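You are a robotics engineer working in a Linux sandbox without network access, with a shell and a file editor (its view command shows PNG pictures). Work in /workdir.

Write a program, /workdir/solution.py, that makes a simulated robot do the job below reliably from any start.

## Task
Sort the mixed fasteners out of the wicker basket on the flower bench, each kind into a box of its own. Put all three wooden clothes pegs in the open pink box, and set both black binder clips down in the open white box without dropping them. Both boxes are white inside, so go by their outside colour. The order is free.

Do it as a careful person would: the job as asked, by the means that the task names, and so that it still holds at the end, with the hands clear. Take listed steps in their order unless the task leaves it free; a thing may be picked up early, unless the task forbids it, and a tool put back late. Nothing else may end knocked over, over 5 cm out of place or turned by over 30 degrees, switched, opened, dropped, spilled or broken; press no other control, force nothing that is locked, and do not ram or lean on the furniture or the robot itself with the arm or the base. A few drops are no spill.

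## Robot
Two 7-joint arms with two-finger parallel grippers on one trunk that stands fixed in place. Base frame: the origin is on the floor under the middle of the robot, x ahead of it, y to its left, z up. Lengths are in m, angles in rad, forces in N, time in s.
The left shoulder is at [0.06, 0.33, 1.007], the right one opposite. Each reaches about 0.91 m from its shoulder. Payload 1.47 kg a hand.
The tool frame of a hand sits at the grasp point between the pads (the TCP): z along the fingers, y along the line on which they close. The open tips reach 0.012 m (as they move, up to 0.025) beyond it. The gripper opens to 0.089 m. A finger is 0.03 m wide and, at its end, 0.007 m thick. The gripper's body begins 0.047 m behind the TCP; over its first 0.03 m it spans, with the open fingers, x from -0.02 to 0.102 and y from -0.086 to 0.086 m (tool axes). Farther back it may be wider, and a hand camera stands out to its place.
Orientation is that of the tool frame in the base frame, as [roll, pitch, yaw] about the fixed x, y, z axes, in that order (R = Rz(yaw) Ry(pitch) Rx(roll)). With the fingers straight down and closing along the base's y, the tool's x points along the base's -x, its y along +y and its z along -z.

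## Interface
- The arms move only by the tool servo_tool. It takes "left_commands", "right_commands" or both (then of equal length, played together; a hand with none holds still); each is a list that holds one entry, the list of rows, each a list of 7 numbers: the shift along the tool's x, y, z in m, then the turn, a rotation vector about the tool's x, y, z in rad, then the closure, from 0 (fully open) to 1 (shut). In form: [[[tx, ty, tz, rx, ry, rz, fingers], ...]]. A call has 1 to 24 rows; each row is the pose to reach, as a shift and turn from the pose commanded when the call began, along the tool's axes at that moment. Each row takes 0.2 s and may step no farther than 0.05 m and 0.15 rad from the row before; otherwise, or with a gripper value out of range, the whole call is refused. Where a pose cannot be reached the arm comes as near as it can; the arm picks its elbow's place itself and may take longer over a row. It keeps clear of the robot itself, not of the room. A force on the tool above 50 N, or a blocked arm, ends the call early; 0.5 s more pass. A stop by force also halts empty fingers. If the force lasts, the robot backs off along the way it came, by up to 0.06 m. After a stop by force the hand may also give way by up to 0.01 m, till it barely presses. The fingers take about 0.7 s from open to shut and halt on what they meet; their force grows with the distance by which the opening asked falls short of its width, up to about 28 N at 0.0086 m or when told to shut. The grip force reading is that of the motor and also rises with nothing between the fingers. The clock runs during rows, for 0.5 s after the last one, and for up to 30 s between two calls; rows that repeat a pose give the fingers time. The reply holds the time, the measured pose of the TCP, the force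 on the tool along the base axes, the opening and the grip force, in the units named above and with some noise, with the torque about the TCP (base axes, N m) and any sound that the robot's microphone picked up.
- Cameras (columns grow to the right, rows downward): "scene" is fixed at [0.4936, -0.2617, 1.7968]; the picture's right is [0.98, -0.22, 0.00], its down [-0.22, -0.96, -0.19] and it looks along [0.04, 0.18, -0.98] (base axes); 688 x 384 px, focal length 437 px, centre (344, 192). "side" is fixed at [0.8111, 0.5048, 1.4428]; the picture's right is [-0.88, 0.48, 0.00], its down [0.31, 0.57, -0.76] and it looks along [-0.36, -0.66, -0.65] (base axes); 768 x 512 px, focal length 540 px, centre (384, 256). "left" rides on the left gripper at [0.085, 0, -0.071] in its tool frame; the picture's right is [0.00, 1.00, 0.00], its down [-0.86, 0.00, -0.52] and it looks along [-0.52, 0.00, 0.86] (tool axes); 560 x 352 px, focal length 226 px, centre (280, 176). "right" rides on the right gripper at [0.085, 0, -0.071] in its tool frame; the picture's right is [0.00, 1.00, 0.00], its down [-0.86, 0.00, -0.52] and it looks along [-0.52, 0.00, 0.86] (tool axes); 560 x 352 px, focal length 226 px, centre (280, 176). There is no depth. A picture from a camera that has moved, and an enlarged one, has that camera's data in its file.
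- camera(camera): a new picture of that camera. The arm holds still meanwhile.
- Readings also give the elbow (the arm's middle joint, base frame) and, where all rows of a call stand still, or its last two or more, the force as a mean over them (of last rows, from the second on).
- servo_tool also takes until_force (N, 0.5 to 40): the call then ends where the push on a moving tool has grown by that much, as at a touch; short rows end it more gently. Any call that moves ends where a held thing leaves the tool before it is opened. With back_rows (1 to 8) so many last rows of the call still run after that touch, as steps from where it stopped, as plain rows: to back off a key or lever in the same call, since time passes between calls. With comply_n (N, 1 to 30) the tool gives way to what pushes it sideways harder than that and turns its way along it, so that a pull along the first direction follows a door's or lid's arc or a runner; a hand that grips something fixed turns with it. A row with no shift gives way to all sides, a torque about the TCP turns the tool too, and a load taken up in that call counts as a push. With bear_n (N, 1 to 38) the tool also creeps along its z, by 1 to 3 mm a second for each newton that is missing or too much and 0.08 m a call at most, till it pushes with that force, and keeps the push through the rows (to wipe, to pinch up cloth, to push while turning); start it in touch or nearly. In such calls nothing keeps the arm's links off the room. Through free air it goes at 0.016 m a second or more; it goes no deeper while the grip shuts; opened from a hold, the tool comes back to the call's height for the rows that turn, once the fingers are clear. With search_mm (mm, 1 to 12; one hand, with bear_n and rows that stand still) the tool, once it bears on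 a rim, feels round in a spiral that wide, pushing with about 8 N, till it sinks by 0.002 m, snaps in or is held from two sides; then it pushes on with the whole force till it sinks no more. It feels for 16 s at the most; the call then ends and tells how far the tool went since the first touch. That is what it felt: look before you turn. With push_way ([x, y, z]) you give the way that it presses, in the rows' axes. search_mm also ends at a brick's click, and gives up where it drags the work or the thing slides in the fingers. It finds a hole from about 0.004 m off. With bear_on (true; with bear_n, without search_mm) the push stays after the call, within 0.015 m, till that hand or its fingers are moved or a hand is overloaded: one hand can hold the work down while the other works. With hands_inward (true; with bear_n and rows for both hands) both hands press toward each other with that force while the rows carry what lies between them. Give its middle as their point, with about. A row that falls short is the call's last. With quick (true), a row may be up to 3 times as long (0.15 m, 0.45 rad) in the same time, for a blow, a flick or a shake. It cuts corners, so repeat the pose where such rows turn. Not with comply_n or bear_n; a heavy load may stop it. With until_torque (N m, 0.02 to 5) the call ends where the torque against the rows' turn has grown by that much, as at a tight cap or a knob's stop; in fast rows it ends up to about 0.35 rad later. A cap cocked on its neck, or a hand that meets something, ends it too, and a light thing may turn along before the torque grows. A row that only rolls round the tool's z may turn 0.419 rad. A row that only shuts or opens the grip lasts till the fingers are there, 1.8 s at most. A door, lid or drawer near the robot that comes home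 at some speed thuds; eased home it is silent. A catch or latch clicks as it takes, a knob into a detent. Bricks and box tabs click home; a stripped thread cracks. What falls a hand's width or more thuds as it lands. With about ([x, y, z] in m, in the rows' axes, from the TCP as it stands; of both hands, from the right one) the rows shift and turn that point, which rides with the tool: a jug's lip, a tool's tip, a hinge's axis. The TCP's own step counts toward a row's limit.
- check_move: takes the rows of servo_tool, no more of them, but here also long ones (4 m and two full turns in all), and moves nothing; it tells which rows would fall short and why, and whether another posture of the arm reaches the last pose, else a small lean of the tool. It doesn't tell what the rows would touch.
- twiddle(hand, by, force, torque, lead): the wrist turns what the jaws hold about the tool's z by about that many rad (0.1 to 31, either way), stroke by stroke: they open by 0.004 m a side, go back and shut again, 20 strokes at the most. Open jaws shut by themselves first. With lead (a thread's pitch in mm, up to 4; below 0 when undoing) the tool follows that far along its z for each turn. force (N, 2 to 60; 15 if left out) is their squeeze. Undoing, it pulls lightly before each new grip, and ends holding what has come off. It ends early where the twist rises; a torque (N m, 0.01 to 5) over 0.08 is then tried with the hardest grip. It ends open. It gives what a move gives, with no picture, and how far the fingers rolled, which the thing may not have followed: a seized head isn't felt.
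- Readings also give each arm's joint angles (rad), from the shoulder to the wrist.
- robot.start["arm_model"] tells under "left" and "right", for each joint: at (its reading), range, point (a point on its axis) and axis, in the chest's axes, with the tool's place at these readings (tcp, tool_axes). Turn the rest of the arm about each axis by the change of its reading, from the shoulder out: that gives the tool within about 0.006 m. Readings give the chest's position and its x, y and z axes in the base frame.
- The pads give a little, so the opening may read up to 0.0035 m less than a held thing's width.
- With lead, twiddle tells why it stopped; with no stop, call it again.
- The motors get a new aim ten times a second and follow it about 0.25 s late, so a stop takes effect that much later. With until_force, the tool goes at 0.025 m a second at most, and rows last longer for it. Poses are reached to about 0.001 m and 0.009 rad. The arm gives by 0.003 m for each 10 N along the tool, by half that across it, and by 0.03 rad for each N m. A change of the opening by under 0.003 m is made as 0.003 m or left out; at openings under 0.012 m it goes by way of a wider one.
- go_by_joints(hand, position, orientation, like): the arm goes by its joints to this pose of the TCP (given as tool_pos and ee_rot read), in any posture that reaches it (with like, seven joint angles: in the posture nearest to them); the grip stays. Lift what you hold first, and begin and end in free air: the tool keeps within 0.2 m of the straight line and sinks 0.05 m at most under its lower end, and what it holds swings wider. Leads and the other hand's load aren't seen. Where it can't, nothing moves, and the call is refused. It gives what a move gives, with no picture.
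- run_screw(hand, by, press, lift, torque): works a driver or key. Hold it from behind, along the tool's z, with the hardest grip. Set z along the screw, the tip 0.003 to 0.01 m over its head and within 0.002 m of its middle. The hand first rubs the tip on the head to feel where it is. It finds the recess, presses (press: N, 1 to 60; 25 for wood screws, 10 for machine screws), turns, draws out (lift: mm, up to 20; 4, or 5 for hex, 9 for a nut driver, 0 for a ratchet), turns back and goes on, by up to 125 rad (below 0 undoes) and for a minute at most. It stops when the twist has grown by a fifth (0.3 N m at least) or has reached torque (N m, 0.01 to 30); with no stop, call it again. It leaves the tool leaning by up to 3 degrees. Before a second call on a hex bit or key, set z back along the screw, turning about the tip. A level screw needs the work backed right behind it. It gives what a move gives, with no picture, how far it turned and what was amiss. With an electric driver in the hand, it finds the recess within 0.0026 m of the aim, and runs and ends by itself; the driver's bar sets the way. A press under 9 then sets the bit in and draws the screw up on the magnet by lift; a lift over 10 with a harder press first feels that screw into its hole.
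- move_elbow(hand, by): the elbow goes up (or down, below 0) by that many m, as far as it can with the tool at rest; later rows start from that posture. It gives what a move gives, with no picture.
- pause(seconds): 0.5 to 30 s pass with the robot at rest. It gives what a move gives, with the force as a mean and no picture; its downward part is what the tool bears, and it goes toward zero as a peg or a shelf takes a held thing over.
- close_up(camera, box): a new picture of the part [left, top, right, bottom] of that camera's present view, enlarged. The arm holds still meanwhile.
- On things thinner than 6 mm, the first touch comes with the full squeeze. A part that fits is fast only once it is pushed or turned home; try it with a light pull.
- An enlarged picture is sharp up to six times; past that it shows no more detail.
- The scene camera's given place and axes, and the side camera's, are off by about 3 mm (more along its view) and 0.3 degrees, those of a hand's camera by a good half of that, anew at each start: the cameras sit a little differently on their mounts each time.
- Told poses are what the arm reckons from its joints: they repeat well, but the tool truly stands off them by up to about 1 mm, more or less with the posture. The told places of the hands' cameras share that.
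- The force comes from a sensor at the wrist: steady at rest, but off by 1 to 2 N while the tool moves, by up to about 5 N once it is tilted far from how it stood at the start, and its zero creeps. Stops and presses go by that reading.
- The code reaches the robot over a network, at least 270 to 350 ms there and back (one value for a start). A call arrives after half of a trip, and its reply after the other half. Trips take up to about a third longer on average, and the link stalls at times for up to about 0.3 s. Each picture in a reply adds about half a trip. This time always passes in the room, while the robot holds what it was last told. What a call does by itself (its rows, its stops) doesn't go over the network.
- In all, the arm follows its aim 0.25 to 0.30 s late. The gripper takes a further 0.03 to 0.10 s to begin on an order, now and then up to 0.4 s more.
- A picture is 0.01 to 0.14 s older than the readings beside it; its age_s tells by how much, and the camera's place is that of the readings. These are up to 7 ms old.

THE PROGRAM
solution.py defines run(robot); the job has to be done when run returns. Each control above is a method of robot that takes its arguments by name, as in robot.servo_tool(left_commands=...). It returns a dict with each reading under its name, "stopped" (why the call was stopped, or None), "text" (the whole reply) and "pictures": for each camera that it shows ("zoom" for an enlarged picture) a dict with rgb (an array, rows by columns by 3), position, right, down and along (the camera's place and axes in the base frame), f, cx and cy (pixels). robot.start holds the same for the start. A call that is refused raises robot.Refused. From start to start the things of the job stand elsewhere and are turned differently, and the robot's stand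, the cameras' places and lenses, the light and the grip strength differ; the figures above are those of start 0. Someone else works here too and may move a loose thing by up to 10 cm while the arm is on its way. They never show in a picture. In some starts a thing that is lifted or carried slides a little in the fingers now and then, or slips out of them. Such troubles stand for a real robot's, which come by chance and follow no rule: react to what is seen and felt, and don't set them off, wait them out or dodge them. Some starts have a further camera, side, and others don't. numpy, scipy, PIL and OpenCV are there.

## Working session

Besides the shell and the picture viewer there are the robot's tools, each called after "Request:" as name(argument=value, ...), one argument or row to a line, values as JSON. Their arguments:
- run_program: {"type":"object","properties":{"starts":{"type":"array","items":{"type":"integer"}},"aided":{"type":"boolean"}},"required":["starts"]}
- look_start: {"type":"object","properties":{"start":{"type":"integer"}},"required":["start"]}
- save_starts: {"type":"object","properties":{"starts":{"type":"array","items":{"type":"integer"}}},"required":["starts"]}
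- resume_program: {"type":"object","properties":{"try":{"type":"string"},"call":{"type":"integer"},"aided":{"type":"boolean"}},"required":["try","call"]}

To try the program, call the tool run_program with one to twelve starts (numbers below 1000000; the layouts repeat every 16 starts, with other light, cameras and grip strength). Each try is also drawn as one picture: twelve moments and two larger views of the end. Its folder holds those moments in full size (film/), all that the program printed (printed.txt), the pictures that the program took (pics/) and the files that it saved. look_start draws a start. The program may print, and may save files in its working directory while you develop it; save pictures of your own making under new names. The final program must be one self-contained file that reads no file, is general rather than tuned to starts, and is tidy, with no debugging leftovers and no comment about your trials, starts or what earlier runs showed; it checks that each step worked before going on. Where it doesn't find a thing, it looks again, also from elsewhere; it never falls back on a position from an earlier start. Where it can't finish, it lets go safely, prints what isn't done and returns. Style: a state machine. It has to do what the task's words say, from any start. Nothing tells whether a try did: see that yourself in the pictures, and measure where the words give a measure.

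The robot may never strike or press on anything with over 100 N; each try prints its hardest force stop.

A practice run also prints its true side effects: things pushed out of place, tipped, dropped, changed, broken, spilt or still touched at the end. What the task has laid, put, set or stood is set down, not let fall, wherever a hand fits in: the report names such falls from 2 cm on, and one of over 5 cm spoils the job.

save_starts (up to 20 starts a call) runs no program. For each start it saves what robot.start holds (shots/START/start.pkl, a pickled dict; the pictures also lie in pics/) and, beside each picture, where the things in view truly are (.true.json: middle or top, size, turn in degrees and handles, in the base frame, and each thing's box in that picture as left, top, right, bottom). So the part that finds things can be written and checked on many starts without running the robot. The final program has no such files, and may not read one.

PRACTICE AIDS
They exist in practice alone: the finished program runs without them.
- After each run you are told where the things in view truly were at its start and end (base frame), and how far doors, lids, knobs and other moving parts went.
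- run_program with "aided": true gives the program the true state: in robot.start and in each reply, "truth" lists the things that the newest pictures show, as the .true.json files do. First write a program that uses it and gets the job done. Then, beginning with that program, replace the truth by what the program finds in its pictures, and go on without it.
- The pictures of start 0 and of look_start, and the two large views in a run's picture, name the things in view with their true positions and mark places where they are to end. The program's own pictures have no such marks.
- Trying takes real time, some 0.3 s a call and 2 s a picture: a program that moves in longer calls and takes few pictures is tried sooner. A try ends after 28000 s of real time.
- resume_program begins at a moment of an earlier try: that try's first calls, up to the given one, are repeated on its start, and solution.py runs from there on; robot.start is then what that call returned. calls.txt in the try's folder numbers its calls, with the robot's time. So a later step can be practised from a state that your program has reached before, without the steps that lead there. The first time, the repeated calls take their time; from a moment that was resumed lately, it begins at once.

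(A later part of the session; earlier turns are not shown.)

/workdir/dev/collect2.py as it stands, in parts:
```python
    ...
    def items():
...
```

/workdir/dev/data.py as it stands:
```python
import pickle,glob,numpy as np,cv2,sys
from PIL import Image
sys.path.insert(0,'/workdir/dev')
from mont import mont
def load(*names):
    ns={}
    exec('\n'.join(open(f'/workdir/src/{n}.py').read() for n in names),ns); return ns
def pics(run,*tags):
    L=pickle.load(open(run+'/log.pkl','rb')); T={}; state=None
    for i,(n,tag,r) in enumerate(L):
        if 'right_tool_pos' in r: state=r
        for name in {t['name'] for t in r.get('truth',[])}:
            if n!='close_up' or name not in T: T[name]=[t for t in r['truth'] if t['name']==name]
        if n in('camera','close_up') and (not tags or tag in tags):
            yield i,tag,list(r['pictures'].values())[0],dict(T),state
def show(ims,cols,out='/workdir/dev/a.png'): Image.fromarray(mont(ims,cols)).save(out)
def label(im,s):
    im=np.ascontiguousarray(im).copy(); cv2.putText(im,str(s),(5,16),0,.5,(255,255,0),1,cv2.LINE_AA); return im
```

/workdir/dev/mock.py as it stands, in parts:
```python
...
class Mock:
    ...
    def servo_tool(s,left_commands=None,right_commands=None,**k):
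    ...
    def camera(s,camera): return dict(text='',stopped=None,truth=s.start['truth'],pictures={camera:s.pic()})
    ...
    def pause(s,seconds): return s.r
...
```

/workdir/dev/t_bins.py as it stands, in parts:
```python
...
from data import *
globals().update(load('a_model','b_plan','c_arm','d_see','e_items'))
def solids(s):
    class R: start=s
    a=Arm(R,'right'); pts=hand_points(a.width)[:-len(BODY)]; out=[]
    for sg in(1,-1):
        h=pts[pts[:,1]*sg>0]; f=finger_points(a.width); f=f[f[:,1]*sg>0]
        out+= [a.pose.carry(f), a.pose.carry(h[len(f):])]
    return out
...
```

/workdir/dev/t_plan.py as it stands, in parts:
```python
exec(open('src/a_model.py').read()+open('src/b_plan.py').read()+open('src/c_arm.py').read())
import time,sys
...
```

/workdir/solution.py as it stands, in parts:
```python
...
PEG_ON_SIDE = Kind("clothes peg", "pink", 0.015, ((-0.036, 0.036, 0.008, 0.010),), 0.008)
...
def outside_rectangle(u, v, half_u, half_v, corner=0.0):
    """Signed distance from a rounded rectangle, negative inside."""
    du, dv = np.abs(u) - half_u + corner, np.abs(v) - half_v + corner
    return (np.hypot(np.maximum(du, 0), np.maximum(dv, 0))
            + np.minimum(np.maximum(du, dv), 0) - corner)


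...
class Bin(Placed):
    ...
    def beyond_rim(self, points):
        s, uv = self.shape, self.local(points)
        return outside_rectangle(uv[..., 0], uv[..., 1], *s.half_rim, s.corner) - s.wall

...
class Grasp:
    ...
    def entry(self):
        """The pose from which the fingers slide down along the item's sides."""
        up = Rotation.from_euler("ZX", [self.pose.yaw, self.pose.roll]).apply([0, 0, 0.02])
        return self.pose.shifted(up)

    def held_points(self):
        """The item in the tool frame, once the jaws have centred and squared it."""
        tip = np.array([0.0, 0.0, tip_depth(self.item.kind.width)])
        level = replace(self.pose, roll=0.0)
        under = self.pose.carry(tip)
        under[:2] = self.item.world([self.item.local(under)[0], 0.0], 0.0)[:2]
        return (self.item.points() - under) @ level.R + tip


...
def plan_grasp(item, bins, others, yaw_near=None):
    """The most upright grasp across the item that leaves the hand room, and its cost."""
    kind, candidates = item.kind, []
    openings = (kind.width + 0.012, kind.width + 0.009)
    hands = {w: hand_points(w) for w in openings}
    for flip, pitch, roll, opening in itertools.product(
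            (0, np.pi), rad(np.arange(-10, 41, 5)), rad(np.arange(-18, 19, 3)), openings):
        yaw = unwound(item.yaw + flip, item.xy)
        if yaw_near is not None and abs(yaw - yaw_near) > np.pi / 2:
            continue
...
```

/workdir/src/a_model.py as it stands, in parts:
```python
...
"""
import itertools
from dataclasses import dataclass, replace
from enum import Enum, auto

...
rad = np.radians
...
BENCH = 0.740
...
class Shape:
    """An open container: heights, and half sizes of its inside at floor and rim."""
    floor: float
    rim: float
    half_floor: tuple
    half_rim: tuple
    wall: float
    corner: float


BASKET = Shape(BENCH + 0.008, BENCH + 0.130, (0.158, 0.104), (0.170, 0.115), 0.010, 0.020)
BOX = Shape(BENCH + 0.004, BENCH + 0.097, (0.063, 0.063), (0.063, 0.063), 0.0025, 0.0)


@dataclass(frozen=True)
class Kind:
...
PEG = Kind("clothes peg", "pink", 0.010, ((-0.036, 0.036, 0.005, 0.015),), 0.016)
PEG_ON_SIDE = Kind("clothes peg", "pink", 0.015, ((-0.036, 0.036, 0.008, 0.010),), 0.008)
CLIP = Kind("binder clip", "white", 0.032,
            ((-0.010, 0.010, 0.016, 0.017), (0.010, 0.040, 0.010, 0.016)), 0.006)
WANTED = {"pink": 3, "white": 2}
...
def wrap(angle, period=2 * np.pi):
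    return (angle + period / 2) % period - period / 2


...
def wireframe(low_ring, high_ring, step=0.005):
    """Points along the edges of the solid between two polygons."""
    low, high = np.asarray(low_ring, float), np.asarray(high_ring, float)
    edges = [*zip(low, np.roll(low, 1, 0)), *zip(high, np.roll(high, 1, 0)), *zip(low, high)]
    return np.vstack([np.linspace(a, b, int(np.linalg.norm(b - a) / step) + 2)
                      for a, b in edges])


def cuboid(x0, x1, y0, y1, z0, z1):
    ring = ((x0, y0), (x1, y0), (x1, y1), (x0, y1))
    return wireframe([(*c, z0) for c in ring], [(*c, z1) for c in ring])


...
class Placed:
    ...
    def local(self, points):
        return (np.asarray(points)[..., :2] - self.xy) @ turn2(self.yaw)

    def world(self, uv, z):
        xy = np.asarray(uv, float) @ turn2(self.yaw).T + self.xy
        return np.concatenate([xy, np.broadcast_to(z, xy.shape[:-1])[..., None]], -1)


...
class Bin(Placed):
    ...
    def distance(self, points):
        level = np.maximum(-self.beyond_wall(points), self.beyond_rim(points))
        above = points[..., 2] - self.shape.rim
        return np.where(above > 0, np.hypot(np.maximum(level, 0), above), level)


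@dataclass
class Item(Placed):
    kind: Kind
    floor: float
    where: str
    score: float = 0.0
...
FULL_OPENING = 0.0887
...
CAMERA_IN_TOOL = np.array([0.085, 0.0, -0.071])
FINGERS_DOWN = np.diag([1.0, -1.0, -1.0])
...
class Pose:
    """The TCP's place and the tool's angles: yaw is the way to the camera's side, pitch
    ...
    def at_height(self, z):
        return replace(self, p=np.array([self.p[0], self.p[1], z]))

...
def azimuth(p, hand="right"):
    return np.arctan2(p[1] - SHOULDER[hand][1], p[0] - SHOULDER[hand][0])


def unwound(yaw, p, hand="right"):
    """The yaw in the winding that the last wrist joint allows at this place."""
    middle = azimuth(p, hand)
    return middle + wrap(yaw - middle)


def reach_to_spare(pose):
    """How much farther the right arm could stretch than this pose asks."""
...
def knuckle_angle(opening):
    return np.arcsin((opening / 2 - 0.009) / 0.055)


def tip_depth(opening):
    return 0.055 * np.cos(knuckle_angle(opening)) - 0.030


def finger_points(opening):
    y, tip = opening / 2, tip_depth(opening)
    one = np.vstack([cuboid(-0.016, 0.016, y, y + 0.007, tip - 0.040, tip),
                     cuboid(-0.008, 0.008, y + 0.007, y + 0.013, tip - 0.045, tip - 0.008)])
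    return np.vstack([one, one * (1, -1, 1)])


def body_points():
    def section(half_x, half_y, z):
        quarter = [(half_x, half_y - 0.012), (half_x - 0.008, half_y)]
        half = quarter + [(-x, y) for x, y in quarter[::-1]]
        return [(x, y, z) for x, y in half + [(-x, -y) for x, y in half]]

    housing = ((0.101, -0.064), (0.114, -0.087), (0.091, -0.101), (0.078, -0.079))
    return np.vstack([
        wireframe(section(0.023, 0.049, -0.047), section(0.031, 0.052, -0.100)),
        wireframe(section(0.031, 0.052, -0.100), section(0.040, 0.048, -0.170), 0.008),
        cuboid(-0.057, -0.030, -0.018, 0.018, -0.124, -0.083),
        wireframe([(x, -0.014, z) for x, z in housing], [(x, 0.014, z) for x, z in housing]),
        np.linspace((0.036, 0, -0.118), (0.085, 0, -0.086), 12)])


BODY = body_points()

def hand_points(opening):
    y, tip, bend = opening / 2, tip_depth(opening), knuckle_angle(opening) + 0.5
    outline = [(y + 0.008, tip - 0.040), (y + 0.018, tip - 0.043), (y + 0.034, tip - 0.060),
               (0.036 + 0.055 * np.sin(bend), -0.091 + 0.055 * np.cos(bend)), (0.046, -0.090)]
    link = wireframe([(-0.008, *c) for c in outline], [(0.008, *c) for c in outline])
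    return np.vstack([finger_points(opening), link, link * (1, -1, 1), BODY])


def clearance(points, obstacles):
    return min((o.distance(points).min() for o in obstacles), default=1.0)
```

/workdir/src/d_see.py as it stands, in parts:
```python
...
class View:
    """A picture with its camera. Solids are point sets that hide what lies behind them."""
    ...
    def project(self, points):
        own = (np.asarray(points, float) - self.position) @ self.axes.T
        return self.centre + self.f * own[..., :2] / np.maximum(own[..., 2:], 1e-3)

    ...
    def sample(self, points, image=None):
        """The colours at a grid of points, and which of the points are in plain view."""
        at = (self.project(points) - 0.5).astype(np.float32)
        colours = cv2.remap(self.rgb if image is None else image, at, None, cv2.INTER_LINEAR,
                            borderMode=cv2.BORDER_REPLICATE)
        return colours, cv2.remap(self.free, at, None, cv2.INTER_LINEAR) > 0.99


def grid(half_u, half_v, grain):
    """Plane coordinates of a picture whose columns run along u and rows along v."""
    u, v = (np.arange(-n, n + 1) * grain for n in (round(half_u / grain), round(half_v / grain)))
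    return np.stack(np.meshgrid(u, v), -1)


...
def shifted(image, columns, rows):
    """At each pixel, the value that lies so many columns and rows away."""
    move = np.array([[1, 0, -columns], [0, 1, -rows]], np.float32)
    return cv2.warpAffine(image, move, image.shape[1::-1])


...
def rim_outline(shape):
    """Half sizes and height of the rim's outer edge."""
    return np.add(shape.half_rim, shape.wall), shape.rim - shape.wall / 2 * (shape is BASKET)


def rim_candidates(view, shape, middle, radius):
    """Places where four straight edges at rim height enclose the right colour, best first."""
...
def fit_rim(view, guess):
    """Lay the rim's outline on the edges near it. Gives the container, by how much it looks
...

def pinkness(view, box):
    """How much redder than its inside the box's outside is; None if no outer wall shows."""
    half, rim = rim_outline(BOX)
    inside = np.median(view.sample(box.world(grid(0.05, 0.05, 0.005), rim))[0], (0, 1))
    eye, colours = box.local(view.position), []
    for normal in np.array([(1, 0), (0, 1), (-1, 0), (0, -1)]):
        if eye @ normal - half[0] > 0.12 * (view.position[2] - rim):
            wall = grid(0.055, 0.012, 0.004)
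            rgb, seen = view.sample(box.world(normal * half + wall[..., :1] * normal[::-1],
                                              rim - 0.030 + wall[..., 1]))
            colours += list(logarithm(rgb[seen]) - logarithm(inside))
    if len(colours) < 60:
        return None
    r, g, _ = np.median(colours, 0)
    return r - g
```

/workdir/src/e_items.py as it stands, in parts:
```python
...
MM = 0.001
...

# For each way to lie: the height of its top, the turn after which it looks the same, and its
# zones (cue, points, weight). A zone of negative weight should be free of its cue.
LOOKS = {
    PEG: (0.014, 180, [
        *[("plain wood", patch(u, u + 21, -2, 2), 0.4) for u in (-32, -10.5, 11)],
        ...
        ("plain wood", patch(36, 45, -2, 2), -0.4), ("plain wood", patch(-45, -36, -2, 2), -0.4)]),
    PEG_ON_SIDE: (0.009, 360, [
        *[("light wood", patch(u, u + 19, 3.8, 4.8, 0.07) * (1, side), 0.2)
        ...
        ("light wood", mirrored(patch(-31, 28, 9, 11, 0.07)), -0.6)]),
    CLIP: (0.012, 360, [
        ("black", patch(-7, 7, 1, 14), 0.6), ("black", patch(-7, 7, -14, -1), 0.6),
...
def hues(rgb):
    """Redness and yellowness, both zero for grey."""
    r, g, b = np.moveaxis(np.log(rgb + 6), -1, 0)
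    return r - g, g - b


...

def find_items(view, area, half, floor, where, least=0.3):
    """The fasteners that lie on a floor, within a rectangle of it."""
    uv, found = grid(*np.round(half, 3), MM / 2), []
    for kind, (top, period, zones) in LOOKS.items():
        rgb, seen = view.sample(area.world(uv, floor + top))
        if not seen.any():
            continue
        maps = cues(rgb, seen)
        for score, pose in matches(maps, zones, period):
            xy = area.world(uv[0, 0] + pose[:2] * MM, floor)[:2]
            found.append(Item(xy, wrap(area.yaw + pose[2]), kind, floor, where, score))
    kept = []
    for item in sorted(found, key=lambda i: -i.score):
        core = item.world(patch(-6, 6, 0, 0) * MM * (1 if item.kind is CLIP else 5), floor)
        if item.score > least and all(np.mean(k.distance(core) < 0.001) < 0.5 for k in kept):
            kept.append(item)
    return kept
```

```bash
cd /workdir; python3 - <<'E'
s=open('src/a_model.py').read()
s=s.replace('''import itertools
''','''import itertools
from collections import Counter
''')
s=s.replace('''    """An open container: heights, and half sizes of its inside at floor and rim."""''','''    """An open container: heights, half sizes of its inside at floor and rim, and the yaws
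    at which the hand fits in."""''').replace('''    corner: float


BASKET = Shape(BENCH + 0.008, BENCH + 0.130, (0.158, 0.104), (0.170, 0.115), 0.010, 0.020)
BOX = Shape(BENCH + 0.004, BENCH + 0.097, (0.063, 0.063), (0.063, 0.063), 0.0025, 0.0)
''','''    corner: float
    hand_yaws: tuple


BASKET = Shape(BENCH + 0.008, BENCH + 0.130, (0.158, 0.104), (0.170, 0.115), 0.010, 0.020, (0, 180))
BOX = Shape(BENCH + 0.004, BENCH + 0.097, (0.063, 0.063), (0.063, 0.063), 0.002, 0.0,
            (45, 135, 225, 315))
''')
s=s.replace('''        return np.where(above > 0, np.hypot(np.maximum(level, 0), above), level)

''','''        return np.where(above > 0, np.hypot(np.maximum(level, 0), above), level)

    def solid(self):
        u, v = np.add(self.shape.half_rim, self.shape.wall)
        own = cuboid(-u, u, -v, v, BENCH, self.shape.rim)
        return self.world(own[:, :2], own[:, 2])

''',1)
a=s.index("def finger_points"); b=s.index("def body_points")
s=s[:a]+s[b:]
a=s.index("def hand_points"); b=s.index("def clearance")
s=s[:a]+'''def finger_parts(opening):
    """Both fingers and their links, each as the points of a nearly convex solid."""
    y, tip, bend = opening / 2, tip_depth(opening), knuckle_angle(opening) + 0.5
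    finger = np.vstack([cuboid(-0.016, 0.016, y, y + 0.007, tip - 0.040, tip),
                        cuboid(-0.008, 0.008, y + 0.007, y + 0.013, tip - 0.045, tip - 0.008)])
    outline = [(y + 0.008, tip - 0.040), (y + 0.018, tip - 0.043), (y + 0.034, tip - 0.060),
               (0.036 + 0.055 * np.sin(bend), -0.091 + 0.055 * np.cos(bend)), (0.046, -0.090)]
    link = wireframe([(-0.008, *c) for c in outline], [(0.008, *c) for c in outline])
    return [part * (1, side, 1) for part in (finger, link) for side in (1, -1)]


def hand_points(opening):
    return np.vstack([*finger_parts(opening), BODY])


'''+s[b:]
s=s.replace("(-0.036, 0.036, 0.008, 0.010)","(-0.036, 0.036, 0.008, 0.010)")
open('src/a_model.py','w').write(s)

s=open('src/d_see.py').read()
s=s.replace("def pinkness(",'''def colour_inside(view, box):
    return np.median(view.sample(box.world(grid(0.05, 0.05, 0.005), BOX.rim))[0], (0, 1))


def pinkness(''').replace("    inside = np.median(view.sample(box.world(grid(0.05, 0.05, 0.005), rim))[0], (0, 1))\n","    inside = colour_inside(view, box)\n")
open('src/d_see.py','w').write(s)

s=open('src/e_items.py').read()
s=s.replace('''# For each way to lie: the height of its top, the turn after which it looks the same, and its
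# zones (cue, points, weight). A zone of negative weight should be free of its cue.''','''# For each way to lie: the height at which it shows, the turn after which it looks the same,
# the least score, and its zones (cue, points, weight). A zone of negative weight should be
# free of its cue.''')
s=s.replace("PEG: (0.014, 180, [","PEG: (0.014, 180, 0.50, [").replace("(0.009, 360, [","(0.008, 360, 0.55, [").replace("CLIP: (0.012, 360, [","CLIP: (0.008, 360, 0.32, [")
s=s.replace("def find_items(view, area, half, floor, where, least=0.3):","def find_items(view, area, half, floor, where, strictness=1.0):").replace("(top, period, zones)","(top, period, least, zones)")
s=s.replace('''            found.append(Item(xy, wrap(area.yaw + pose[2]), kind, floor, where, score))''','''            if score > least * strictness:
                found.append(Item(xy, wrap(area.yaw + pose[2]), kind, floor, where, score))''').replace("if item.score > least and all(","if all(")
s+='''

def on_runner(view, xy):
    """Whether the bench's green runner shows round this place."""
    rgb, seen = view.sample(Placed(xy, 0.0).world(grid(0.035, 0.035, MM), BENCH))
    return seen.mean() > 0.2 and np.mean(hues(rgb[seen])[0] < -0.15) > 0.22


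def over_white_floor(view, box):
    rgb, seen = view.sample(box.world(grid(0.055, 0.055, 2 * MM), BOX.floor))
    return seen.any() and np.mean(np.hypot(*hues(rgb[seen])) < 0.25) > 0.5
'''
open('src/e_items.py','w').write(s)
E
cat > src/b_plan.py <<'E'


# ---------------------------------------------------------------- planning

CARRY_Z = BASKET.rim + 0.075
GOOD_PITCH = rad(15)
TIP_GAP = 0.001
RELEASE = 0.007


@dataclass
class Grasp:
    item: Item
    pose: Pose
    opening: float

    @property
    def entry(self):
        """The pose from which the fingers slide down along the item's sides."""
        up = Rotation.from_euler("ZX", [self.pose.yaw, self.pose.roll]).apply([0, 0, 0.02])
        return self.pose.shifted(up)

    def held_points(self):
        """The item in the tool frame, once the jaws have centred and squared it."""
        tip = np.array([0.0, 0.0, tip_depth(self.item.kind.width)])
        item = replace(self.item, yaw=self.item.yaw + wrap(self.pose.yaw - self.item.yaw, np.pi))
        under = self.pose.carry(tip)
        under[:2] = item.world([item.local(under)[0], 0.0], 0.0)[:2]
        return (item.points() - under) @ replace(self.pose, roll=0.0).R + tip


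def shortfall(gap, wish):
    return max(0.0, 1.0 - gap / wish) ** 2


def cheapest(candidates, penalty):
    """Of (cost, plan) pairs, the plan whose cost plus penalty is least, and that sum."""
    best, least = None, np.inf
    for cost, plan in sorted(candidates, key=lambda c: c[0]):
        if cost >= least:
            break
        total = cost + penalty(plan)
        if total < least:
            best, least = plan, total
    return best, least


def reach_penalty(pose):
    spare = min(reach_to_spare(pose), reach_to_spare(pose.at_height(CARRY_Z)))
    return shortfall(spare, 0.03) if spare > 0 else np.inf


def wall_penalty(points, bins):
    gap = clearance(points, bins)
    return 6 * shortfall(gap, 0.009) if gap > 0.003 else np.inf


def plan_grasp(item, bins, others, yaw_near=None):
    """The most upright grasp across the item that leaves the hand room, and its cost."""
    kind, candidates, hands = item.kind, [], {}
    tip, height = np.array([0.0, 0.0, tip_depth(kind.width)]), kind.blocks[0][3]
    for flip, skew, play in itertools.product((0, np.pi), rad([0, -15, 15]), (0.012, 0.009)):
        yaw = unwound(item.yaw + flip + skew, item.xy)
        if yaw_near is not None and abs(yaw - yaw_near) > np.pi / 2:
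            continue
        opening = kind.width + play + min(0.032, 2 * kind.blocks[0][1]) * abs(np.sin(skew))
        hands[opening] = hand_points(opening)
        corners = np.array([(x, y, 0) for x in (-0.016, 0.016)
                            for y in (-opening / 2 - 0.007, opening / 2 + 0.007)])
        for pitch, roll in itertools.product(rad(np.arange(-10, 41, 5)), rad(np.arange(-18, 19, 3))):
            R = Pose(tip, yaw, pitch, roll).R
            lift = TIP_GAP - (corners @ R[2]).min()
            bite = height - lift - abs(R[2, 1]) * kind.width / 2 + 0.008 * abs(R[2, 0])
            if bite < 0.0065:
                continue
            aside = (lift - height / 2) * np.tan(roll)
            for slide in np.linspace(-1, 1, 3 if skew else 5) * kind.slide:
                along = item.world([slide, 0.0], 0.0)[:2]
                under = Placed(along, yaw).world([0.010 * R[2, 0], -aside], item.floor + lift)
                cost = (abs(pitch - GOOD_PITCH) / rad(15) + abs(roll) / rad(12) + abs(skew) / rad(5)
                        + 0.4 * abs(slide) / kind.slide + 0.5 * (play < 0.012)
                        + 8 * shortfall(bite, 0.011) + 0.1 * abs(yaw - azimuth(item.xy))
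                        + 1.0 * (kind is CLIP and flip != 0))
                pose = Pose(under - R @ tip, yaw, pitch, roll)
                candidates.append((cost, Grasp(item, pose, opening)))

    def penalty(grasp):
        points = grasp.pose.carry(hands[grasp.opening])
        if wall_penalty(points[::7], bins) == np.inf:
            return np.inf
        points = np.vstack([points, points + grasp.entry.p - grasp.pose.p])
        gap = clearance(points[points[:, 2] < item.floor + 0.04], others)
        if gap < 0.001:
            return np.inf
        return 3 * shortfall(gap, 0.006) + wall_penalty(points, bins) + reach_penalty(grasp.pose)

    return cheapest(candidates, penalty)


def plan_drag(item, bins, others, may_end_at):
    """Where the shut fingers press on the item, and the shift that draws it into the open."""
    body, hand = item.points(), hand_points(0.0)

    def room(by):
        if clearance(body + by / 4, bins) < min(clearance(body, bins), 0.002) - 0.001:
            return -np.inf
        return (min(clearance(body + by, bins), 0.045) + min(clearance(body + by, others), 0.02)
                + min(clearance(body + by / 2, others), 0.0) - 0.1 * np.linalg.norm(by))

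    shifts = [length * np.array([np.cos(way), np.sin(way), 0])
              for length in (0.02, 0.035, 0.05) for way in rad(np.arange(0, 360, 20))]
    shifts = [by for by in shifts if room(by) > -np.inf and may_end_at(item.xy + by[:2])]
    if not shifts:
        return None
    by, candidates = max(shifts, key=room), []
    corners = np.array([(x, y, tip_depth(0.0)) for x in (-0.016, 0.016) for y in (-0.007, 0.007)])
    for yaw, pitch, roll, slide in itertools.product(
            rad(np.arange(-135, 136, 15)), rad(np.arange(-30, 31, 10)), rad(np.arange(-20, 21, 10)),
            (0.0, -1.0, 1.0)):
        pose = Pose(np.zeros(3), azimuth(item.xy) + yaw, pitch, roll)
        ends = pose.carry(corners)
        touch = ends[ends[:, 2] < ends[:, 2].min() + 0.001].mean(0)
        top = item.world([slide * item.kind.slide, 0.0], item.floor + item.kind.blocks[0][3])
        cost = abs(pitch) / rad(20) + abs(roll) / rad(10) + abs(slide) + 0.1 * abs(yaw)
        candidates.append((cost, pose.shifted(top - touch)))

    def penalty(pose):
        points = pose.carry(hand) - (0, 0, 0.004)
        if wall_penalty(points[::7], bins) == np.inf:
            return np.inf
        way = np.vstack([points, points + by / 2, points + by])
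        return (wall_penalty(way, bins) + reach_penalty(pose)
                + shortfall(clearance(points[points[:, 2] < item.floor + 0.04], others), 0.002))

    pose = cheapest(candidates, penalty)[0]
    return pose and (pose, by)


def plan_set_down(grasp, into, bins, inside, more_to_come, yaw_near=None):
    """The pose at which the held item meets a container's floor: clear of the walls and of
    what lies there, and off the middle if more is to come."""
    kind, shape, held = grasp.item.kind, into.shape, grasp.held_points()
    both, room = np.vstack([held, hand_points(kind.width + RELEASE)]), np.array(shape.half_floor)
    candidates = []
    for turn, skew, tilt, roll in itertools.product(
            rad(shape.hand_yaws), rad([0, -10, 10]), rad(np.arange(-25, 26, 5)),
            rad([0, -7, 7, -14, 14])):
        yaw = unwound(into.yaw + turn + skew, into.xy)
        if yaw_near is not None and abs(yaw - yaw_near) > np.pi / 4:
            continue
        pose = Pose(np.array([*into.xy, 0.0]), yaw, grasp.pose.pitch + tilt, roll)
        points = pose.carry(both)
        height = shape.floor - points[:, 2].min()
        points[:, 2] += height
        uv = into.local(points[points[:, 2] < shape.rim + 0.006])
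        low, high = -room - uv.min(0), room - uv.max(0)
        slack = (high - low) / 2
        if slack.min() < 0.003:
            continue
        fall = points[:len(held), 2].mean() - shape.floor - kind.blocks[0][3] / 2
        margin = np.minimum(slack, np.maximum(0.007, slack / 3))
        for shift in itertools.product(*np.linspace(low + margin, high - margin, 3).T):
            by = into.world(shift, height) - (*into.xy, 0.0)
            off_middle = np.linalg.norm(points[:len(held), :2] + by[:2] - into.xy, axis=1).min()
            walls = min((shift - low).min(), (high - shift).min())
            cost = (abs(tilt) / rad(25) + abs(roll) / rad(15) + abs(skew) / rad(60)
                    + (fall / 0.009) ** 2 + 8 * shortfall(walls, 0.011)
                    + 0.25 * abs(yaw - grasp.pose.yaw) + 0.15 * abs(yaw - azimuth(into.xy))
                    + (6 * shortfall(off_middle, 0.028) if more_to_come else 3 * off_middle))
            candidates.append((cost, pose.shifted(by)))

    def penalty(pose):
        points = pose.carry(both)
        things = clearance(points[points[:, 2] < shape.floor + 0.04], inside)
        neighbours = clearance(points, [b for b in bins if b is not into])
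        if neighbours < 0.005:
            return np.inf
        return (4 * shortfall(neighbours, 0.012) + reach_penalty(pose)
                + min(5 * shortfall(things, 0.005), 12 + 300 * abs(things)))

    return cheapest(candidates, penalty)[0]
E
cat > src/f_arm.py <<'E'


# ---------------------------------------------------------------- the arm and its camera

class Arm:
    """Straight moves of one hand, and its latest readings."""

    def __init__(self, robot, hand):
        self.robot, self.hand, self.reading = robot, hand, robot.start
        self.opening = self.width

    @property
    def width(self):
        return self.reading[self.hand + "_width"]

    @property
    def pose(self):
        p = np.array(self.reading[self.hand + "_tool_pos"])
        R = Rotation.from_euler("xyz", self.reading[self.hand + "_ee_rot"]).as_matrix()
        yaw, roll, dip = Rotation.from_matrix(R @ FINGERS_DOWN).as_euler("ZXY")
        return Pose(p, unwound(yaw, p, self.hand), -dip, roll)

    def play(self, path, **options):
        """One call through these poses; False if it was stopped or refused."""
        start, closure = self.pose, float(np.clip(1 - self.opening / FULL_OPENING, 0, 1))
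        back = start.R.T
        rows = [[*(back @ (q.p - start.p)), *Rotation.from_matrix(back @ q.R).as_rotvec(), closure]
                for q in path]
        try:
            self.reading = self.robot.servo_tool(**{self.hand + "_commands": [rows]}, **options)
        except self.robot.Refused:
            return False
        return not self.reading["stopped"]

    def grip(self, opening):
        self.opening = opening
        return self.play([self.pose] * 2)

    def move(self, *goals, step=0.04, **options):
        """Go through the goals on straight lines; False if it was stopped or fell short."""
        goals, end = list(goals), goals[-1]
        for _ in range(12):
            last, path = self.pose, []
            while goals and len(path) < 24:
                shift, turn = goals[0].p - last.p, goals[0].angles - last.angles
                count = int(max(np.linalg.norm(shift) / step, np.abs(turn).sum() / 0.13)) + 1
                path += [Pose(last.p + shift * k, *(last.angles + turn * k))
                         for k in np.arange(1, count + 1) / count]
                if len(path) <= 24:
                    last = goals.pop(0)
            if not self.play(path[:24], **options):
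                return False
            if not goals:
                break
        return (np.linalg.norm(self.pose.p - end.p) < 0.004
                and np.abs(self.pose.angles - end.angles).max() < 0.05)

    def rise(self):
        """Straight up to where the hand is free to travel."""
        for _ in range(2):
            if self.pose.p[2] < CARRY_Z - 0.005:
                self.move(self.pose.at_height(CARRY_Z), step=0.02)


class Camera:
    """The hand camera, corrected for its mounting error and for the colour of the light."""

    def __init__(self, arm):
        self.arm, self.error, self.cast = arm, np.zeros(3), np.ones(3)

    def go_to(self, place, yaw=0.0, pitch=rad(22)):
        pose = Pose(np.zeros(3), unwound(yaw, place), pitch)
        self.arm.rise()
        self.arm.move(pose.shifted(place - pose.R @ CAMERA_IN_TOOL))

    def as_view(self, picture, solids):
        pose = self.arm.pose
        fingers = [pose.carry(part) for part in finger_parts(self.arm.width)]
        return View(picture, [*fingers, *solids], pose.R @ self.error, self.cast)

    def look(self, solids=()):
        hand = self.arm.hand
        return self.as_view(self.arm.robot.camera(camera=hand)["pictures"][hand], solids)

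    def close_up(self, view, area, half, z, solids=()):
        """An enlarged picture of a level rectangle; the view itself if that isn't in it."""
        at = view.project(area.world(np.multiply(half, [(1, 1), (1, -1), (-1, 1), (-1, -1)]), z))
        low, high = np.maximum(at.min(0), 0), np.minimum(at.max(0), view.rgb.shape[1::-1])
        if (high - low).min() < 30:
            return view
        reply = self.arm.robot.close_up(camera=self.arm.hand, box=[*map(float, (*low, *high))])
        return self.as_view(reply["pictures"]["zoom"], solids)
E
git init -q 2>/dev/null; rm src/c_arm.py
cat > src/g_job.py <<'E'


# ---------------------------------------------------------------- the job

class State(Enum):
    PARK = auto()
    SURVEY = auto()
    CALIBRATE = auto()
    CHOOSE = auto()
    APPROACH = auto()
    GRASP = auto()
    DRAG = auto()
    CARRY = auto()
    LOWER = auto()
    RELEASE = auto()
    CHECK = auto()
    COUNT = auto()
    SEARCH = auto()
    FINISH = auto()
    DONE = auto()


LEFT_HAND_PARKED = np.array([0.25, 0.36, 1.16])
SURVEY_PLACES = np.array([(0.43, -0.12, 1.30), (0.45, -0.38, 1.28), (0.45, 0.10, 1.28),
                          (0.56, -0.22, 1.26), (0.36, -0.26, 1.30)])
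SEARCH_PLACES = [np.array([x, y]) for x in (0.42, 0.53, 0.64) for y in np.arange(-0.50, 0.35, 0.14)]
MOST_VISITS = 30
MOST_FAILURES = 4
AWKWARD = 9.0


class Job:
    """Each state is the method of its name, which returns the next state."""

    def __init__(self, robot):
        self.arm, self.left_arm = Arm(robot, "right"), Arm(robot, "left")
        self.camera = Camera(self.arm)
        self.visits = Counter()
        self.bins = {}
        self.items = []
        self.failed = []
        self.unchecked = []
        self.searched = []
        self.item = self.plan = self.destination = self.target = None
        self.refusals = 0

    def run(self):
        state = State.PARK
        while state is not State.DONE:
            self.visits[state] += 1
            if self.visits[state] > MOST_VISITS and not self.holding():
                state = State.FINISH
            state = getattr(self, state.name.lower())()

    # ------------------------------------------------------------ what is known

    def holding(self):
        return self.arm.opening == 0 and self.arm.width > 0.004

    def inside(self, name):
        return [i for i in self.items if i.where == name]

    def others(self, item):
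        return [i for i in self.items if i is not item]

    def failures(self, item):
        return sum(f.kind.box == item.kind.box and np.linalg.norm(f.xy - item.xy) < 0.012
                   for f in self.failed)

    def to_do(self):
        return [i for i in self.items if i.where != i.kind.box and self.failures(i) < MOST_FAILURES]

    def missing(self):
        have = Counter(i.where for i in self.items if i.where == i.kind.box)
        return Counter(WANTED) - have

    def refit(self, name, view):
        """Find a container again near its last place; its contents move with it."""
        old = self.bins[name]
        near = [b for score, b in rim_candidates(view, old.shape, old.xy, 0.125) if score > 0.22]
        for guess in sorted(near, key=lambda b: np.linalg.norm(b.xy - old.xy)):
            new, _, share = fit_rim(view, guess)
            if share > 0.45:
                turn = wrap(new.yaw - old.yaw, np.pi / 2 if old.shape is BOX else np.pi)
                new = self.bins[name] = replace(new, yaw=old.yaw + turn)
                for item in self.inside(name):
                    item.xy, item.yaw = new.world(old.local(item.xy), 0.0)[:2], item.yaw + turn
                return True
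        return False

    def look_into(self, name, aside=(0.0, 0.0)):
        """Take stock of a container from above; False if it isn't there."""
        shape = self.bins[name].shape
        self.arm.rise()
        self.arm.opening = FULL_OPENING
        for _ in range(3):
            was = self.bins[name]
            if shape is BASKET:
                self.camera.go_to(was.world(aside, 1.14), wrap(was.yaw + np.pi / 2, np.pi))
            else:
                yaw = azimuth(was.xy) + np.clip(self.arm.pose.yaw - azimuth(was.xy), -2.0, 2.0)
                self.camera.go_to(was.world(aside, 1.06), yaw)
            view = self.camera.look()
            if not self.refit(name, view):
                return False
            if np.linalg.norm(self.bins[name].xy - was.xy) < 0.02:
                break
        here, half = self.bins[name], np.add(shape.half_floor, 0.012)
        view = self.camera.close_up(view, here, half, shape.floor + 0.01)
        self.items = ([i for i in self.items if i.where != name]
                      + find_items(view, here, half, shape.floor, name))
        return True

    def look_again_at_item(self):
        """Take the chosen item's place from a close picture; False if it has gone."""
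        old, half = self.item, (0.07, 0.07)
        view = self.camera.close_up(self.camera.look(), old, half, old.floor + 0.01)
        self.items = self.others(old)
        for new in find_items(view, old, half, old.floor, old.where, strictness=0.85):
            if new.kind.box == old.kind.box and np.linalg.norm(new.xy - old.xy) < 0.012:
                self.item = new
                self.items.append(new)
                return True
        return False

    def try_again(self):
        """Note a failure at the chosen item, and come up with empty fingers."""
        self.failed.append(self.item)
        if self.holding():
            self.arm.grip(self.arm.width + RELEASE)
        self.arm.rise()
        if self.item.where in WANTED:
            self.unchecked.append(self.item.where)
        return State.CHECK

    def lost(self):
        """The item has left the fingers, and may have fallen anywhere near."""
        print(f"The {self.item.kind.name} slipped out.")
        self.unchecked, self.searched = list(WANTED), []
        self.arm.rise()
        return State.CHECK

    # ------------------------------------------------------------ states

    def park(self):
        self.left_arm.move(Pose(LEFT_HAND_PARKED, self.left_arm.pose.yaw))
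        return State.SURVEY

    def survey(self):
        """Find the basket, and tell the boxes apart by their outer walls."""
        found = {}
        self.arm.opening = FULL_OPENING
        for place in np.roll(SURVEY_PLACES, 1 - self.visits[State.SURVEY], axis=0):
            self.camera.go_to(place, pitch=rad(31))
            view = self.camera.look()
            for shape, number in ((BASKET, 1), (BOX, 2)):
                for score, guess in rim_candidates(view, shape, place[:2] + (0.08, 0), 0.42)[:number]:
                    fit, _, share = fit_rim(view, guess)
                    if share < 0.6 or score < (0.2 if shape is BASKET else 0.36):
                        continue
                    if shape is BASKET:
                        found.setdefault("basket", fit)
                    elif (pink := pinkness(view, fit)) is not None:
                        found.setdefault("pink" if pink > 0.16 else "white", fit)
            if len(found) == 3:
                self.bins, self.items = found, []
                self.unchecked = list(WANTED) if self.visits[State.CHOOSE] else []
                return State.CHECK if self.camera.error.any() else State.CALIBRATE
        print("Not found:", ", ".join(sorted({"basket", *WANTED} - set(found))))
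        return State.SURVEY if self.visits[State.SURVEY] < 2 else State.FINISH

    def calibrate(self):
        """See the white box from opposite sides: the two fits differ by twice the camera's
        offset, the rim's size tells its height, and the inside tells the colour of white."""
        fits = []
        for side in (-1, 1):
            box = self.bins["white"]
            self.camera.go_to(box.world((0, 0), 1.06), azimuth(box.xy) + side * np.pi / 2)
            view = self.camera.look()
            if not self.refit("white", view):
                return State.SURVEY
            fits.append(fit_rim(view, self.bins["white"]))
        (first, excess_1, _), (second, excess_2, _) = fits
        too_large = (excess_1 + excess_2) / 2 / rim_outline(BOX)[0][0]
        error = np.array([*(first.xy - second.xy) / 2, -too_large * (view.position[2] - BOX.rim)])
        if np.linalg.norm(error[:2]) > 0.006:
            return State.CALIBRATE if self.visits[State.CALIBRATE] < 3 else State.CHECK
        white = colour_inside(view, second)
        self.camera.error, self.camera.cast = error @ self.arm.pose.R, white / white.mean()
        return State.CHECK

    def check(self):
        """See what lies in the boxes whose contents may have changed."""
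        while self.unchecked:
            if not self.look_into(self.unchecked.pop()):
                return State.SURVEY
        return State.CHOOSE

    def choose(self):
        """Take the easiest item next; one that is awkward to reach is dragged free first."""
        if not self.look_into("basket"):
            return State.SURVEY
        plans = [(item, *plan_grasp(item, self.bins.values(), self.others(item)))
                 for item in self.to_do()]
        if not plans:
            return State.COUNT
        self.item, self.plan, cost = min(plans, key=lambda p: min(p[2], 20) + 4 * self.failures(p[0]))
        drag_first = (cost > AWKWARD) != (self.failures(self.item) % 2 == 1)
        return State.DRAG if self.plan is None or drag_first else State.APPROACH

    def approach(self):
        self.arm.opening = self.plan.opening
        if self.arm.move(self.plan.entry.at_height(CARRY_Z)) and self.look_again_at_item():
            self.plan, _ = plan_grasp(self.item, self.bins.values(), self.others(self.item),
                                      self.plan.pose.yaw)
            if self.plan:
                return State.GRASP
        return self.try_again()

    def grasp(self):
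        arm, plan = self.arm, self.plan
        arm.opening = plan.opening
        if (arm.move(plan.entry.at_height(CARRY_Z))
                and arm.move(plan.entry.shifted((0, 0, 0.01)), until_force=5)):
            arm.move(plan.entry, plan.pose, step=0.004, until_force=4)
        if np.linalg.norm(arm.pose.p - plan.pose.p) > 0.004:
            return self.try_again()
        arm.grip(0.0)
        self.items = self.others(self.item)
        if abs(arm.width - self.item.kind.width) > (0.003 if self.item.kind is CLIP else 0.006):
            return self.try_again()
        arm.move(plan.entry, plan.entry.at_height(CARRY_Z), step=0.025)
        self.destination, self.refusals = self.item.kind.box, 0
        return State.CARRY if self.holding() else self.lost()

    def drag(self):
        """Press lightly on the item with shut fingers, and draw it away from what is in the way."""
        arm = self.arm
        self.camera.go_to(self.item.world((0, 0), 1.06), azimuth(self.item.xy))
        if not self.look_again_at_item():
            return self.try_again()
        item, view = self.item, self.camera.look()
        plan = plan_drag(item, self.bins.values(), self.others(item),
                         lambda xy: item.where != "bench" or on_runner(view, xy))
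        if plan:
            pose, by = plan
            arm.opening = 0.001
            if (arm.move(pose.at_height(CARRY_Z))
                    and arm.move(pose.shifted((0, 0, 0.012)), until_force=5)
                    and not arm.move(pose.shifted((0, 0, -0.010)), step=0.001, until_force=2.5)):
                arm.move(arm.pose.shifted(by), step=0.003, bear_n=3, push_way=[*-pose.R[2]])
                if item.where == "bench":
                    item.xy = item.xy + by[:2]
        return self.try_again()

    def carry(self):
        """Bring the item over its destination, and aim by a picture taken there."""
        arm, name, yaw = self.arm, self.destination, None
        arm.rise()
        settled = False
        for _ in range(5):
            into, inside = self.bins[name], self.inside(name)
            self.target = plan_set_down(self.plan, into, self.bins.values(), inside,
                                        len(inside) + 1 < WANTED.get(name, 0), yaw)
            if self.target is None:
                break
            arrived = arm.move(self.target.at_height(CARRY_Z), step=0.03)
            if not self.holding():
                return self.lost()
            if settled and arrived:
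                return State.LOWER
            if not self.find_while_holding(name):
                break
            settled = np.linalg.norm(self.bins[name].xy - into.xy) < 0.015
            yaw = self.target.yaw if settled else None
        if not self.holding():
            return self.lost()
        if name == "basket":
            return State.FINISH
        self.destination = "basket"
        return State.CARRY

    def find_while_holding(self, name):
        for height in (None, 1.12, 1.20):
            if height:
                self.camera.go_to(self.bins[name].world((0, 0), height), self.arm.pose.yaw)
            held = self.arm.pose.carry(self.plan.held_points())
            if self.refit(name, self.camera.look([held])):
                return True
        return False

    def lower(self):
        """Go down till the item rests on the floor. If something else stops the hand, aim
        again; after that, put the item back to take it afresh."""
        arm, into = self.arm, self.bins[self.destination]
        if arm.move(self.target.shifted((0, 0, 0.010)), until_force=4):
            arm.move(self.target.shifted((0, 0, -0.009)), step=0.001, until_force=3)
        if not self.holding():
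            return self.lost()
        is_down = arm.pose.p[2] - self.target.p[2] < (0.022 if self.refusals else 0.012)
        if is_down and (into.shape is BASKET or over_white_floor(self.camera.look(), into)):
            return State.RELEASE
        self.refusals += 1
        if self.refusals > 1:
            self.destination = "basket"
        return State.CARRY if self.refusals < 5 else State.FINISH

    def release(self):
        self.arm.grip(self.arm.width + RELEASE)
        self.arm.rise()
        self.searched = []
        if self.destination in WANTED:
            self.unchecked.append(self.destination)
        return State.CHECK

    def count(self):
        """With nothing left to fetch, count what is in both boxes."""
        if not all(self.look_into(name) for name in WANTED):
            return State.SURVEY
        if self.to_do():
            return State.CHOOSE
        return State.SEARCH if self.missing() else State.FINISH

    def search(self):
        """Look for what is missing: in the containers from aside, then over the bench."""
        for name, side in itertools.product(self.bins, (-1, 1)):
            if (name, side) not in self.searched:
                self.searched.append((name, side))
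                if not self.look_into(name, side * 0.4 * np.array(self.bins[name].shape.half_floor)):
                    return State.SURVEY
                if self.to_do() or not self.missing():
                    return self.choose_from_here()
        return State.FINISH

    def finish(self):
        arm = self.arm
        if self.holding():
            arm.move(arm.pose.at_height(BENCH + 0.02), until_force=3)
            arm.grip(arm.width + RELEASE)
        arm.rise()
        arm.opening = FULL_OPENING
        arm.move(arm.pose.at_height(max(arm.pose.p[2], CARRY_Z + 0.12)))
        for name, number in self.missing().items():
            kind = PEG if name == PEG.box else CLIP
            print(f"Not done: {number} {kind.name}(s) not seen in the {name} box.")
        if not self.missing():
            print("Done: three pegs are in the pink box and two clips in the white one.")
        return State.DONE


def run(robot):
    Job(robot).run()
E
```

```text
(no output)
```

```bash
cd /workdir; rm -rf .git; python3 - <<'E'
s=open('src/g_job.py').read()
a=s.index("    def search(self):"); b=s.index("    def finish(self):")
s=s[:a]+'''    def search(self):
        """Look for what is missing: over the bench, then in the containers from aside."""
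        self.arm.opening = FULL_OPENING
        for place in sorted(SEARCH_PLACES, key=lambda p: np.linalg.norm(p - self.last_seen)):
            in_basket = self.bins["basket"].beyond_rim(np.array(place)) < -0.03
            if place not in self.searched and not in_basket:
                self.searched.append(place)
                self.look_on_bench(np.array(place))
                if self.to_do():
                    return State.CHOOSE
        for name, side in itertools.product(self.bins, (-0.4, 0.4)):
            if (name, side) not in self.searched:
                self.searched.append((name, side))
                if not self.look_into(name, side * np.array(self.bins[name].shape.half_floor)):
                    return State.SURVEY
                if self.to_do() or not self.missing():
                    return State.CHOOSE
        return State.FINISH

'''+s[b:]
s=s.replace("SEARCH_PLACES = [np.array([x, y]) for x in (0.42, 0.53, 0.64) for y in np.arange(-0.50, 0.35, 0.14)]","SEARCH_PLACES = list(itertools.product((0.40, 0.52, 0.64), np.arange(-0.50, 0.35, 0.14)))")
s=s.replace("    CHOOSE = auto()\n","    INSPECT = auto()\n    CHOOSE = auto()\n")
s=s.replace('''        return State.CHOOSE

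    def choose(self):
        """Take the easiest item next; one that is awkward to reach is dragged free first."""
        if not self.look_into("basket"):
            return State.SURVEY
''','''        return State.INSPECT

    def inspect(self):
        return State.CHOOSE if self.look_into("basket") else State.SURVEY

    def choose(self):
        """Take the easiest item next; one that is awkward to reach is dragged free first."""
''')
s=s.replace('''        drag_first = (cost > AWKWARD) != (self.failures(self.item) % 2 == 1)
''','''        drag_first = self.failures(self.item) in ((0, 2) if cost > AWKWARD else (2,))
''')
s=s.replace('''    def look_again_at_item(self):''','''    def look_on_bench(self, place):
        area, half = Placed(place, 0.0), (0.11, 0.14)
        solids = [b.solid() for b in self.bins.values()]
        self.camera.go_to(area.world((0, 0), 1.10), pitch=rad(28))
        view = self.camera.close_up(self.camera.look(solids), area, half, BENCH, solids)
        for item in find_items(view, area, half, BENCH, "bench"):
            whole = outside_rectangle(*area.local(item.xy), *half) < -0.045
            known = clearance(item.world([(0, 0)], BENCH), self.items) < 0.003
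            if whole and not known and item.kind.box in self.missing() and on_runner(view, item.xy):
                self.items.append(item)

    def look_again_at_item(self):''')
s=s.replace('''            self.unchecked.append(self.item.where)
        return State.CHECK''','''            self.unchecked.append(self.item.where)
        if self.item.where == "bench":
            self.last_seen, self.searched = self.item.xy, []
        return State.CHECK''').replace('''        self.unchecked, self.searched = list(WANTED), []
''','''        self.last_seen, self.searched, self.unchecked = self.arm.pose.p[:2], [], list(WANTED)
''').replace("        self.searched = []\n        self.item =","        self.searched = []\n        self.last_seen = SURVEY_PLACES[0, :2]\n        self.item =")
open('src/g_job.py','w').write(s)
s=open('src/f_arm.py').read()
s=s.replace('''        return not self.reading["stopped"]
''','''        stopped = self.reading["stopped"]
        if stopped and "left the tool" in stopped:
            self.reading = self.robot.pause(seconds=1.0)
        return not stopped
''')
open('src/f_arm.py','w').write(s)
E
cat > dev/wrap.py <<'E'


# ---- development wrapper: records every call
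import pickle as _pickle


class _Recorder:
    def __init__(self, robot):
        self._robot, self.start, self.Refused = robot, robot.start, robot.Refused
        self.log, self.notes, self.tag = [("start", "", robot.start)], [], ""

    def __getattr__(self, name):
        def call(**k):
            try:
                r = getattr(self._robot, name)(**k)
            except self.Refused as e:
                print("REFUSED", self.tag, e)
                raise
            self.log.append((name, self.tag, dict(r, args={a: b for a, b in k.items() if "commands" not in a})))
            if r.get("stopped") and "as much as was asked" not in r["stopped"]:
                print("[%d] %s STOP" % (len(self.log) - 1, self.tag), r["stopped"][:40], r.get("right_tool_pos"))
            return r
        return call


def run(robot):
    rec = _Recorder(robot)
    job, trace = Job(rec), []
    def plain(i): return i and (i.where, "C" if i.kind is CLIP else "P" if i.kind is PEG else "V", i.xy.round(4).tolist(), round(float(np.degrees(i.yaw))), round(float(i.score), 2))
    def pose(q): return q and (q.p.round(4).tolist(), np.degrees(q.angles).round(1).tolist())
    for st in State:
        if st is State.DONE: continue
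        def wrapped(f=getattr(job, st.name.lower()), name=st.name.lower()):
            rec.tag, first = name, len(rec.log)
            if name in ("survey", "grasp", "drag", "lower", "release", "search", "count"): trace.append(name[:2] + (plain(job.item)[1] if name in ("grasp", "drag") else ""))
            nxt = f()
            rec.notes.append(dict(state=name, first=first, last=len(rec.log) - 1, item=plain(job.item), items=[plain(i) for i in job.items], at=pose(job.arm.pose), width=job.arm.width,
                plan=job.plan and (*pose(job.plan.pose), round(job.plan.opening, 4)), target=pose(job.target), dest=job.destination, error=job.camera.error.tolist(), cast=job.camera.cast.tolist(),
                bins={k: (b.xy.round(4).tolist(), round(float(np.degrees(b.yaw)), 1)) for k, b in job.bins.items()}))
            return nxt
        setattr(job, st.name.lower(), wrapped)
    try:
        job.run()
    finally:
        print(" ".join(trace).replace(" lo re", "+"))
        _pickle.dump(rec.log, open("log.pkl", "wb")); _pickle.dump(rec.notes, open("notes.pkl", "wb"))
E
cat > dev/build.sh <<'E'
#!/bin/sh
cd /workdir; cat src/[a-g]_*.py > solution.py
[ "$1" = final ] || cat dev/wrap.py >> solution.py
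python3 -c "import runpy; runpy.run_path('solution.py')" && wc -l solution.py
E
chmod +x dev/build.sh; dev/build.sh
sed -i "s/'c_arm',/'f_arm',/; s/^def solids(s):/def solids(s):\n    class R: start=s\n    a=Arm(R,'right'); return [a.pose.carry(p) for p in finger_parts(a.width)]\ndef old_solids(s):/" dev/t_bins.py
cat > dev/notes.py <<'E'
import pickle,sys,glob,numpy as np
run=sorted(glob.glob('/workdir/runs/*'+sys.argv[1]))[-1]; only=sys.argv[2:]
N=pickle.load(open(run+'/notes.pkl','rb')); L=pickle.load(open(run+'/log.pkl','rb'))
for n in N:
    s=n['state']
    if only and s not in only: continue
    o=f"{n['first']}-{n['last']} {s} "; d=lambda k:((np.array(n['at'][0])-n[k][0])*1e3).round(1).tolist()
    if s in('survey','calibrate'): o+=str(n['bins'])+str(np.round(n['error'],4))
    elif s in('check','inspect','count','search'): o+=' '.join(f'{i[0][0]}:{i[1]}{np.round(i[2],3).tolist()}{i[3]}/{i[4]}' for i in n['items'] if (i[0]=='basket')==(s=='inspect'))
    elif s in('choose','approach','drag'): o+=f"{n['item']} {n['plan'] and n['plan'][1:]}"
    elif s=='grasp': o+=f"w {n['width']}"
    elif s=='carry': o+=f"{n['dest']} {n['bins'].get(n['dest'])} {n['target']}"
    elif s=='lower': o+=f"off {d('target')} w {n['width']}"
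    else: continue
    print(o)
E
python3 - <<'E'
import sys,time; sys.path.insert(0,'/workdir/dev')
from t_bins import *
B=Bin(np.array([.53,.1]),-np.pi/2,BASKET); X=Bin(np.array([.5,-.386]),rad(-71),BOX)
I=[Item(B.xy+o,np.pi/2,k,BASKET.floor,'basket') for o,k in [((-.005,-.02),PEG),((.055,-.09),PEG),((.02,.06),PEG),((.05,-.019),CLIP),((0,-.104),CLIP),((-.085,-.11),CLIP),((.09,.11),PEG),((-.07,.05),PEG_ON_SIDE)]]
for i in I:
    t=time.time(); g,c=plan_grasp(i,[B,X],[o for o in I if o is not i]); t1=time.time()-t
    t=time.time(); d=plan_drag(i,[B,X],[o for o in I if o is not i],lambda xy:True); t2=time.time()-t
    t=time.time(); q=g and plan_set_down(g,X,[B,X],[],True);t3=time.time()-t; q2=g and plan_set_down(g,B,[B,X],I,False)
    print(round(c,1),g and (np.degrees(g.pose.angles).round(),round(g.opening,3)),'drag',d and (np.degrees(d[0].angles).round(),d[1].round(3)),'set',q and np.degrees(q.angles).round(),q2 and q2.p.round(2),np.round([t1,t2,t3],1))
E
```

```text
1251 solution.py
0.1 (array([90., 15.,  0.]), np.float64(0.022)) drag (array([41.,  0.,  0.]), array([-0.01 ,  0.017,  0.   ])) set [ 64.  10. -14.] [0.5  0.15 0.78] [0.1 0.2 0.1]
2.3 (array([ 90.,   5., -12.]), np.float64(0.022)) drag (array([138., -10.,   0.]), array([-0.015,  0.013,  0.   ])) set [ 64.  10. -14.] [0.5  0.14 0.78] [0.3 0.2 0.1]
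0.1 (array([90., 15.,  0.]), np.float64(0.022)) drag (array([45., 10.,  0.]), array([-0.015,  0.013,  0.   ])) set [ 64.  10. -14.] [0.5  0.15 0.78] [0.1 0.2 0.1]
3.8 (array([ 90.,   0., -12.]), np.float64(0.044)) drag (array([128.,   0.,   0.]), array([-0.015, -0.013,  0.   ])) set [64. 20.  0.] [0.51 0.14 0.78] [0.4 0.2 0.1]
1.2 (array([90.,  0.,  0.]), np.float64(0.044)) drag (array([35.,  0.,  0.]), array([-0.035,  0.   ,  0.   ])) set [64. 20.  0.] [0.51 0.14 0.77] [0.1 0.2 0.1]
inf None drag None set None None [0.5 0.4 0. ]
inf None drag None set None None [0.6 0.4 0. ]
inf None drag (array([-40., -30.,   0.]), array([0.02, 0.  , 0.  ])) set None None [0.1 0.2 0. ]
```

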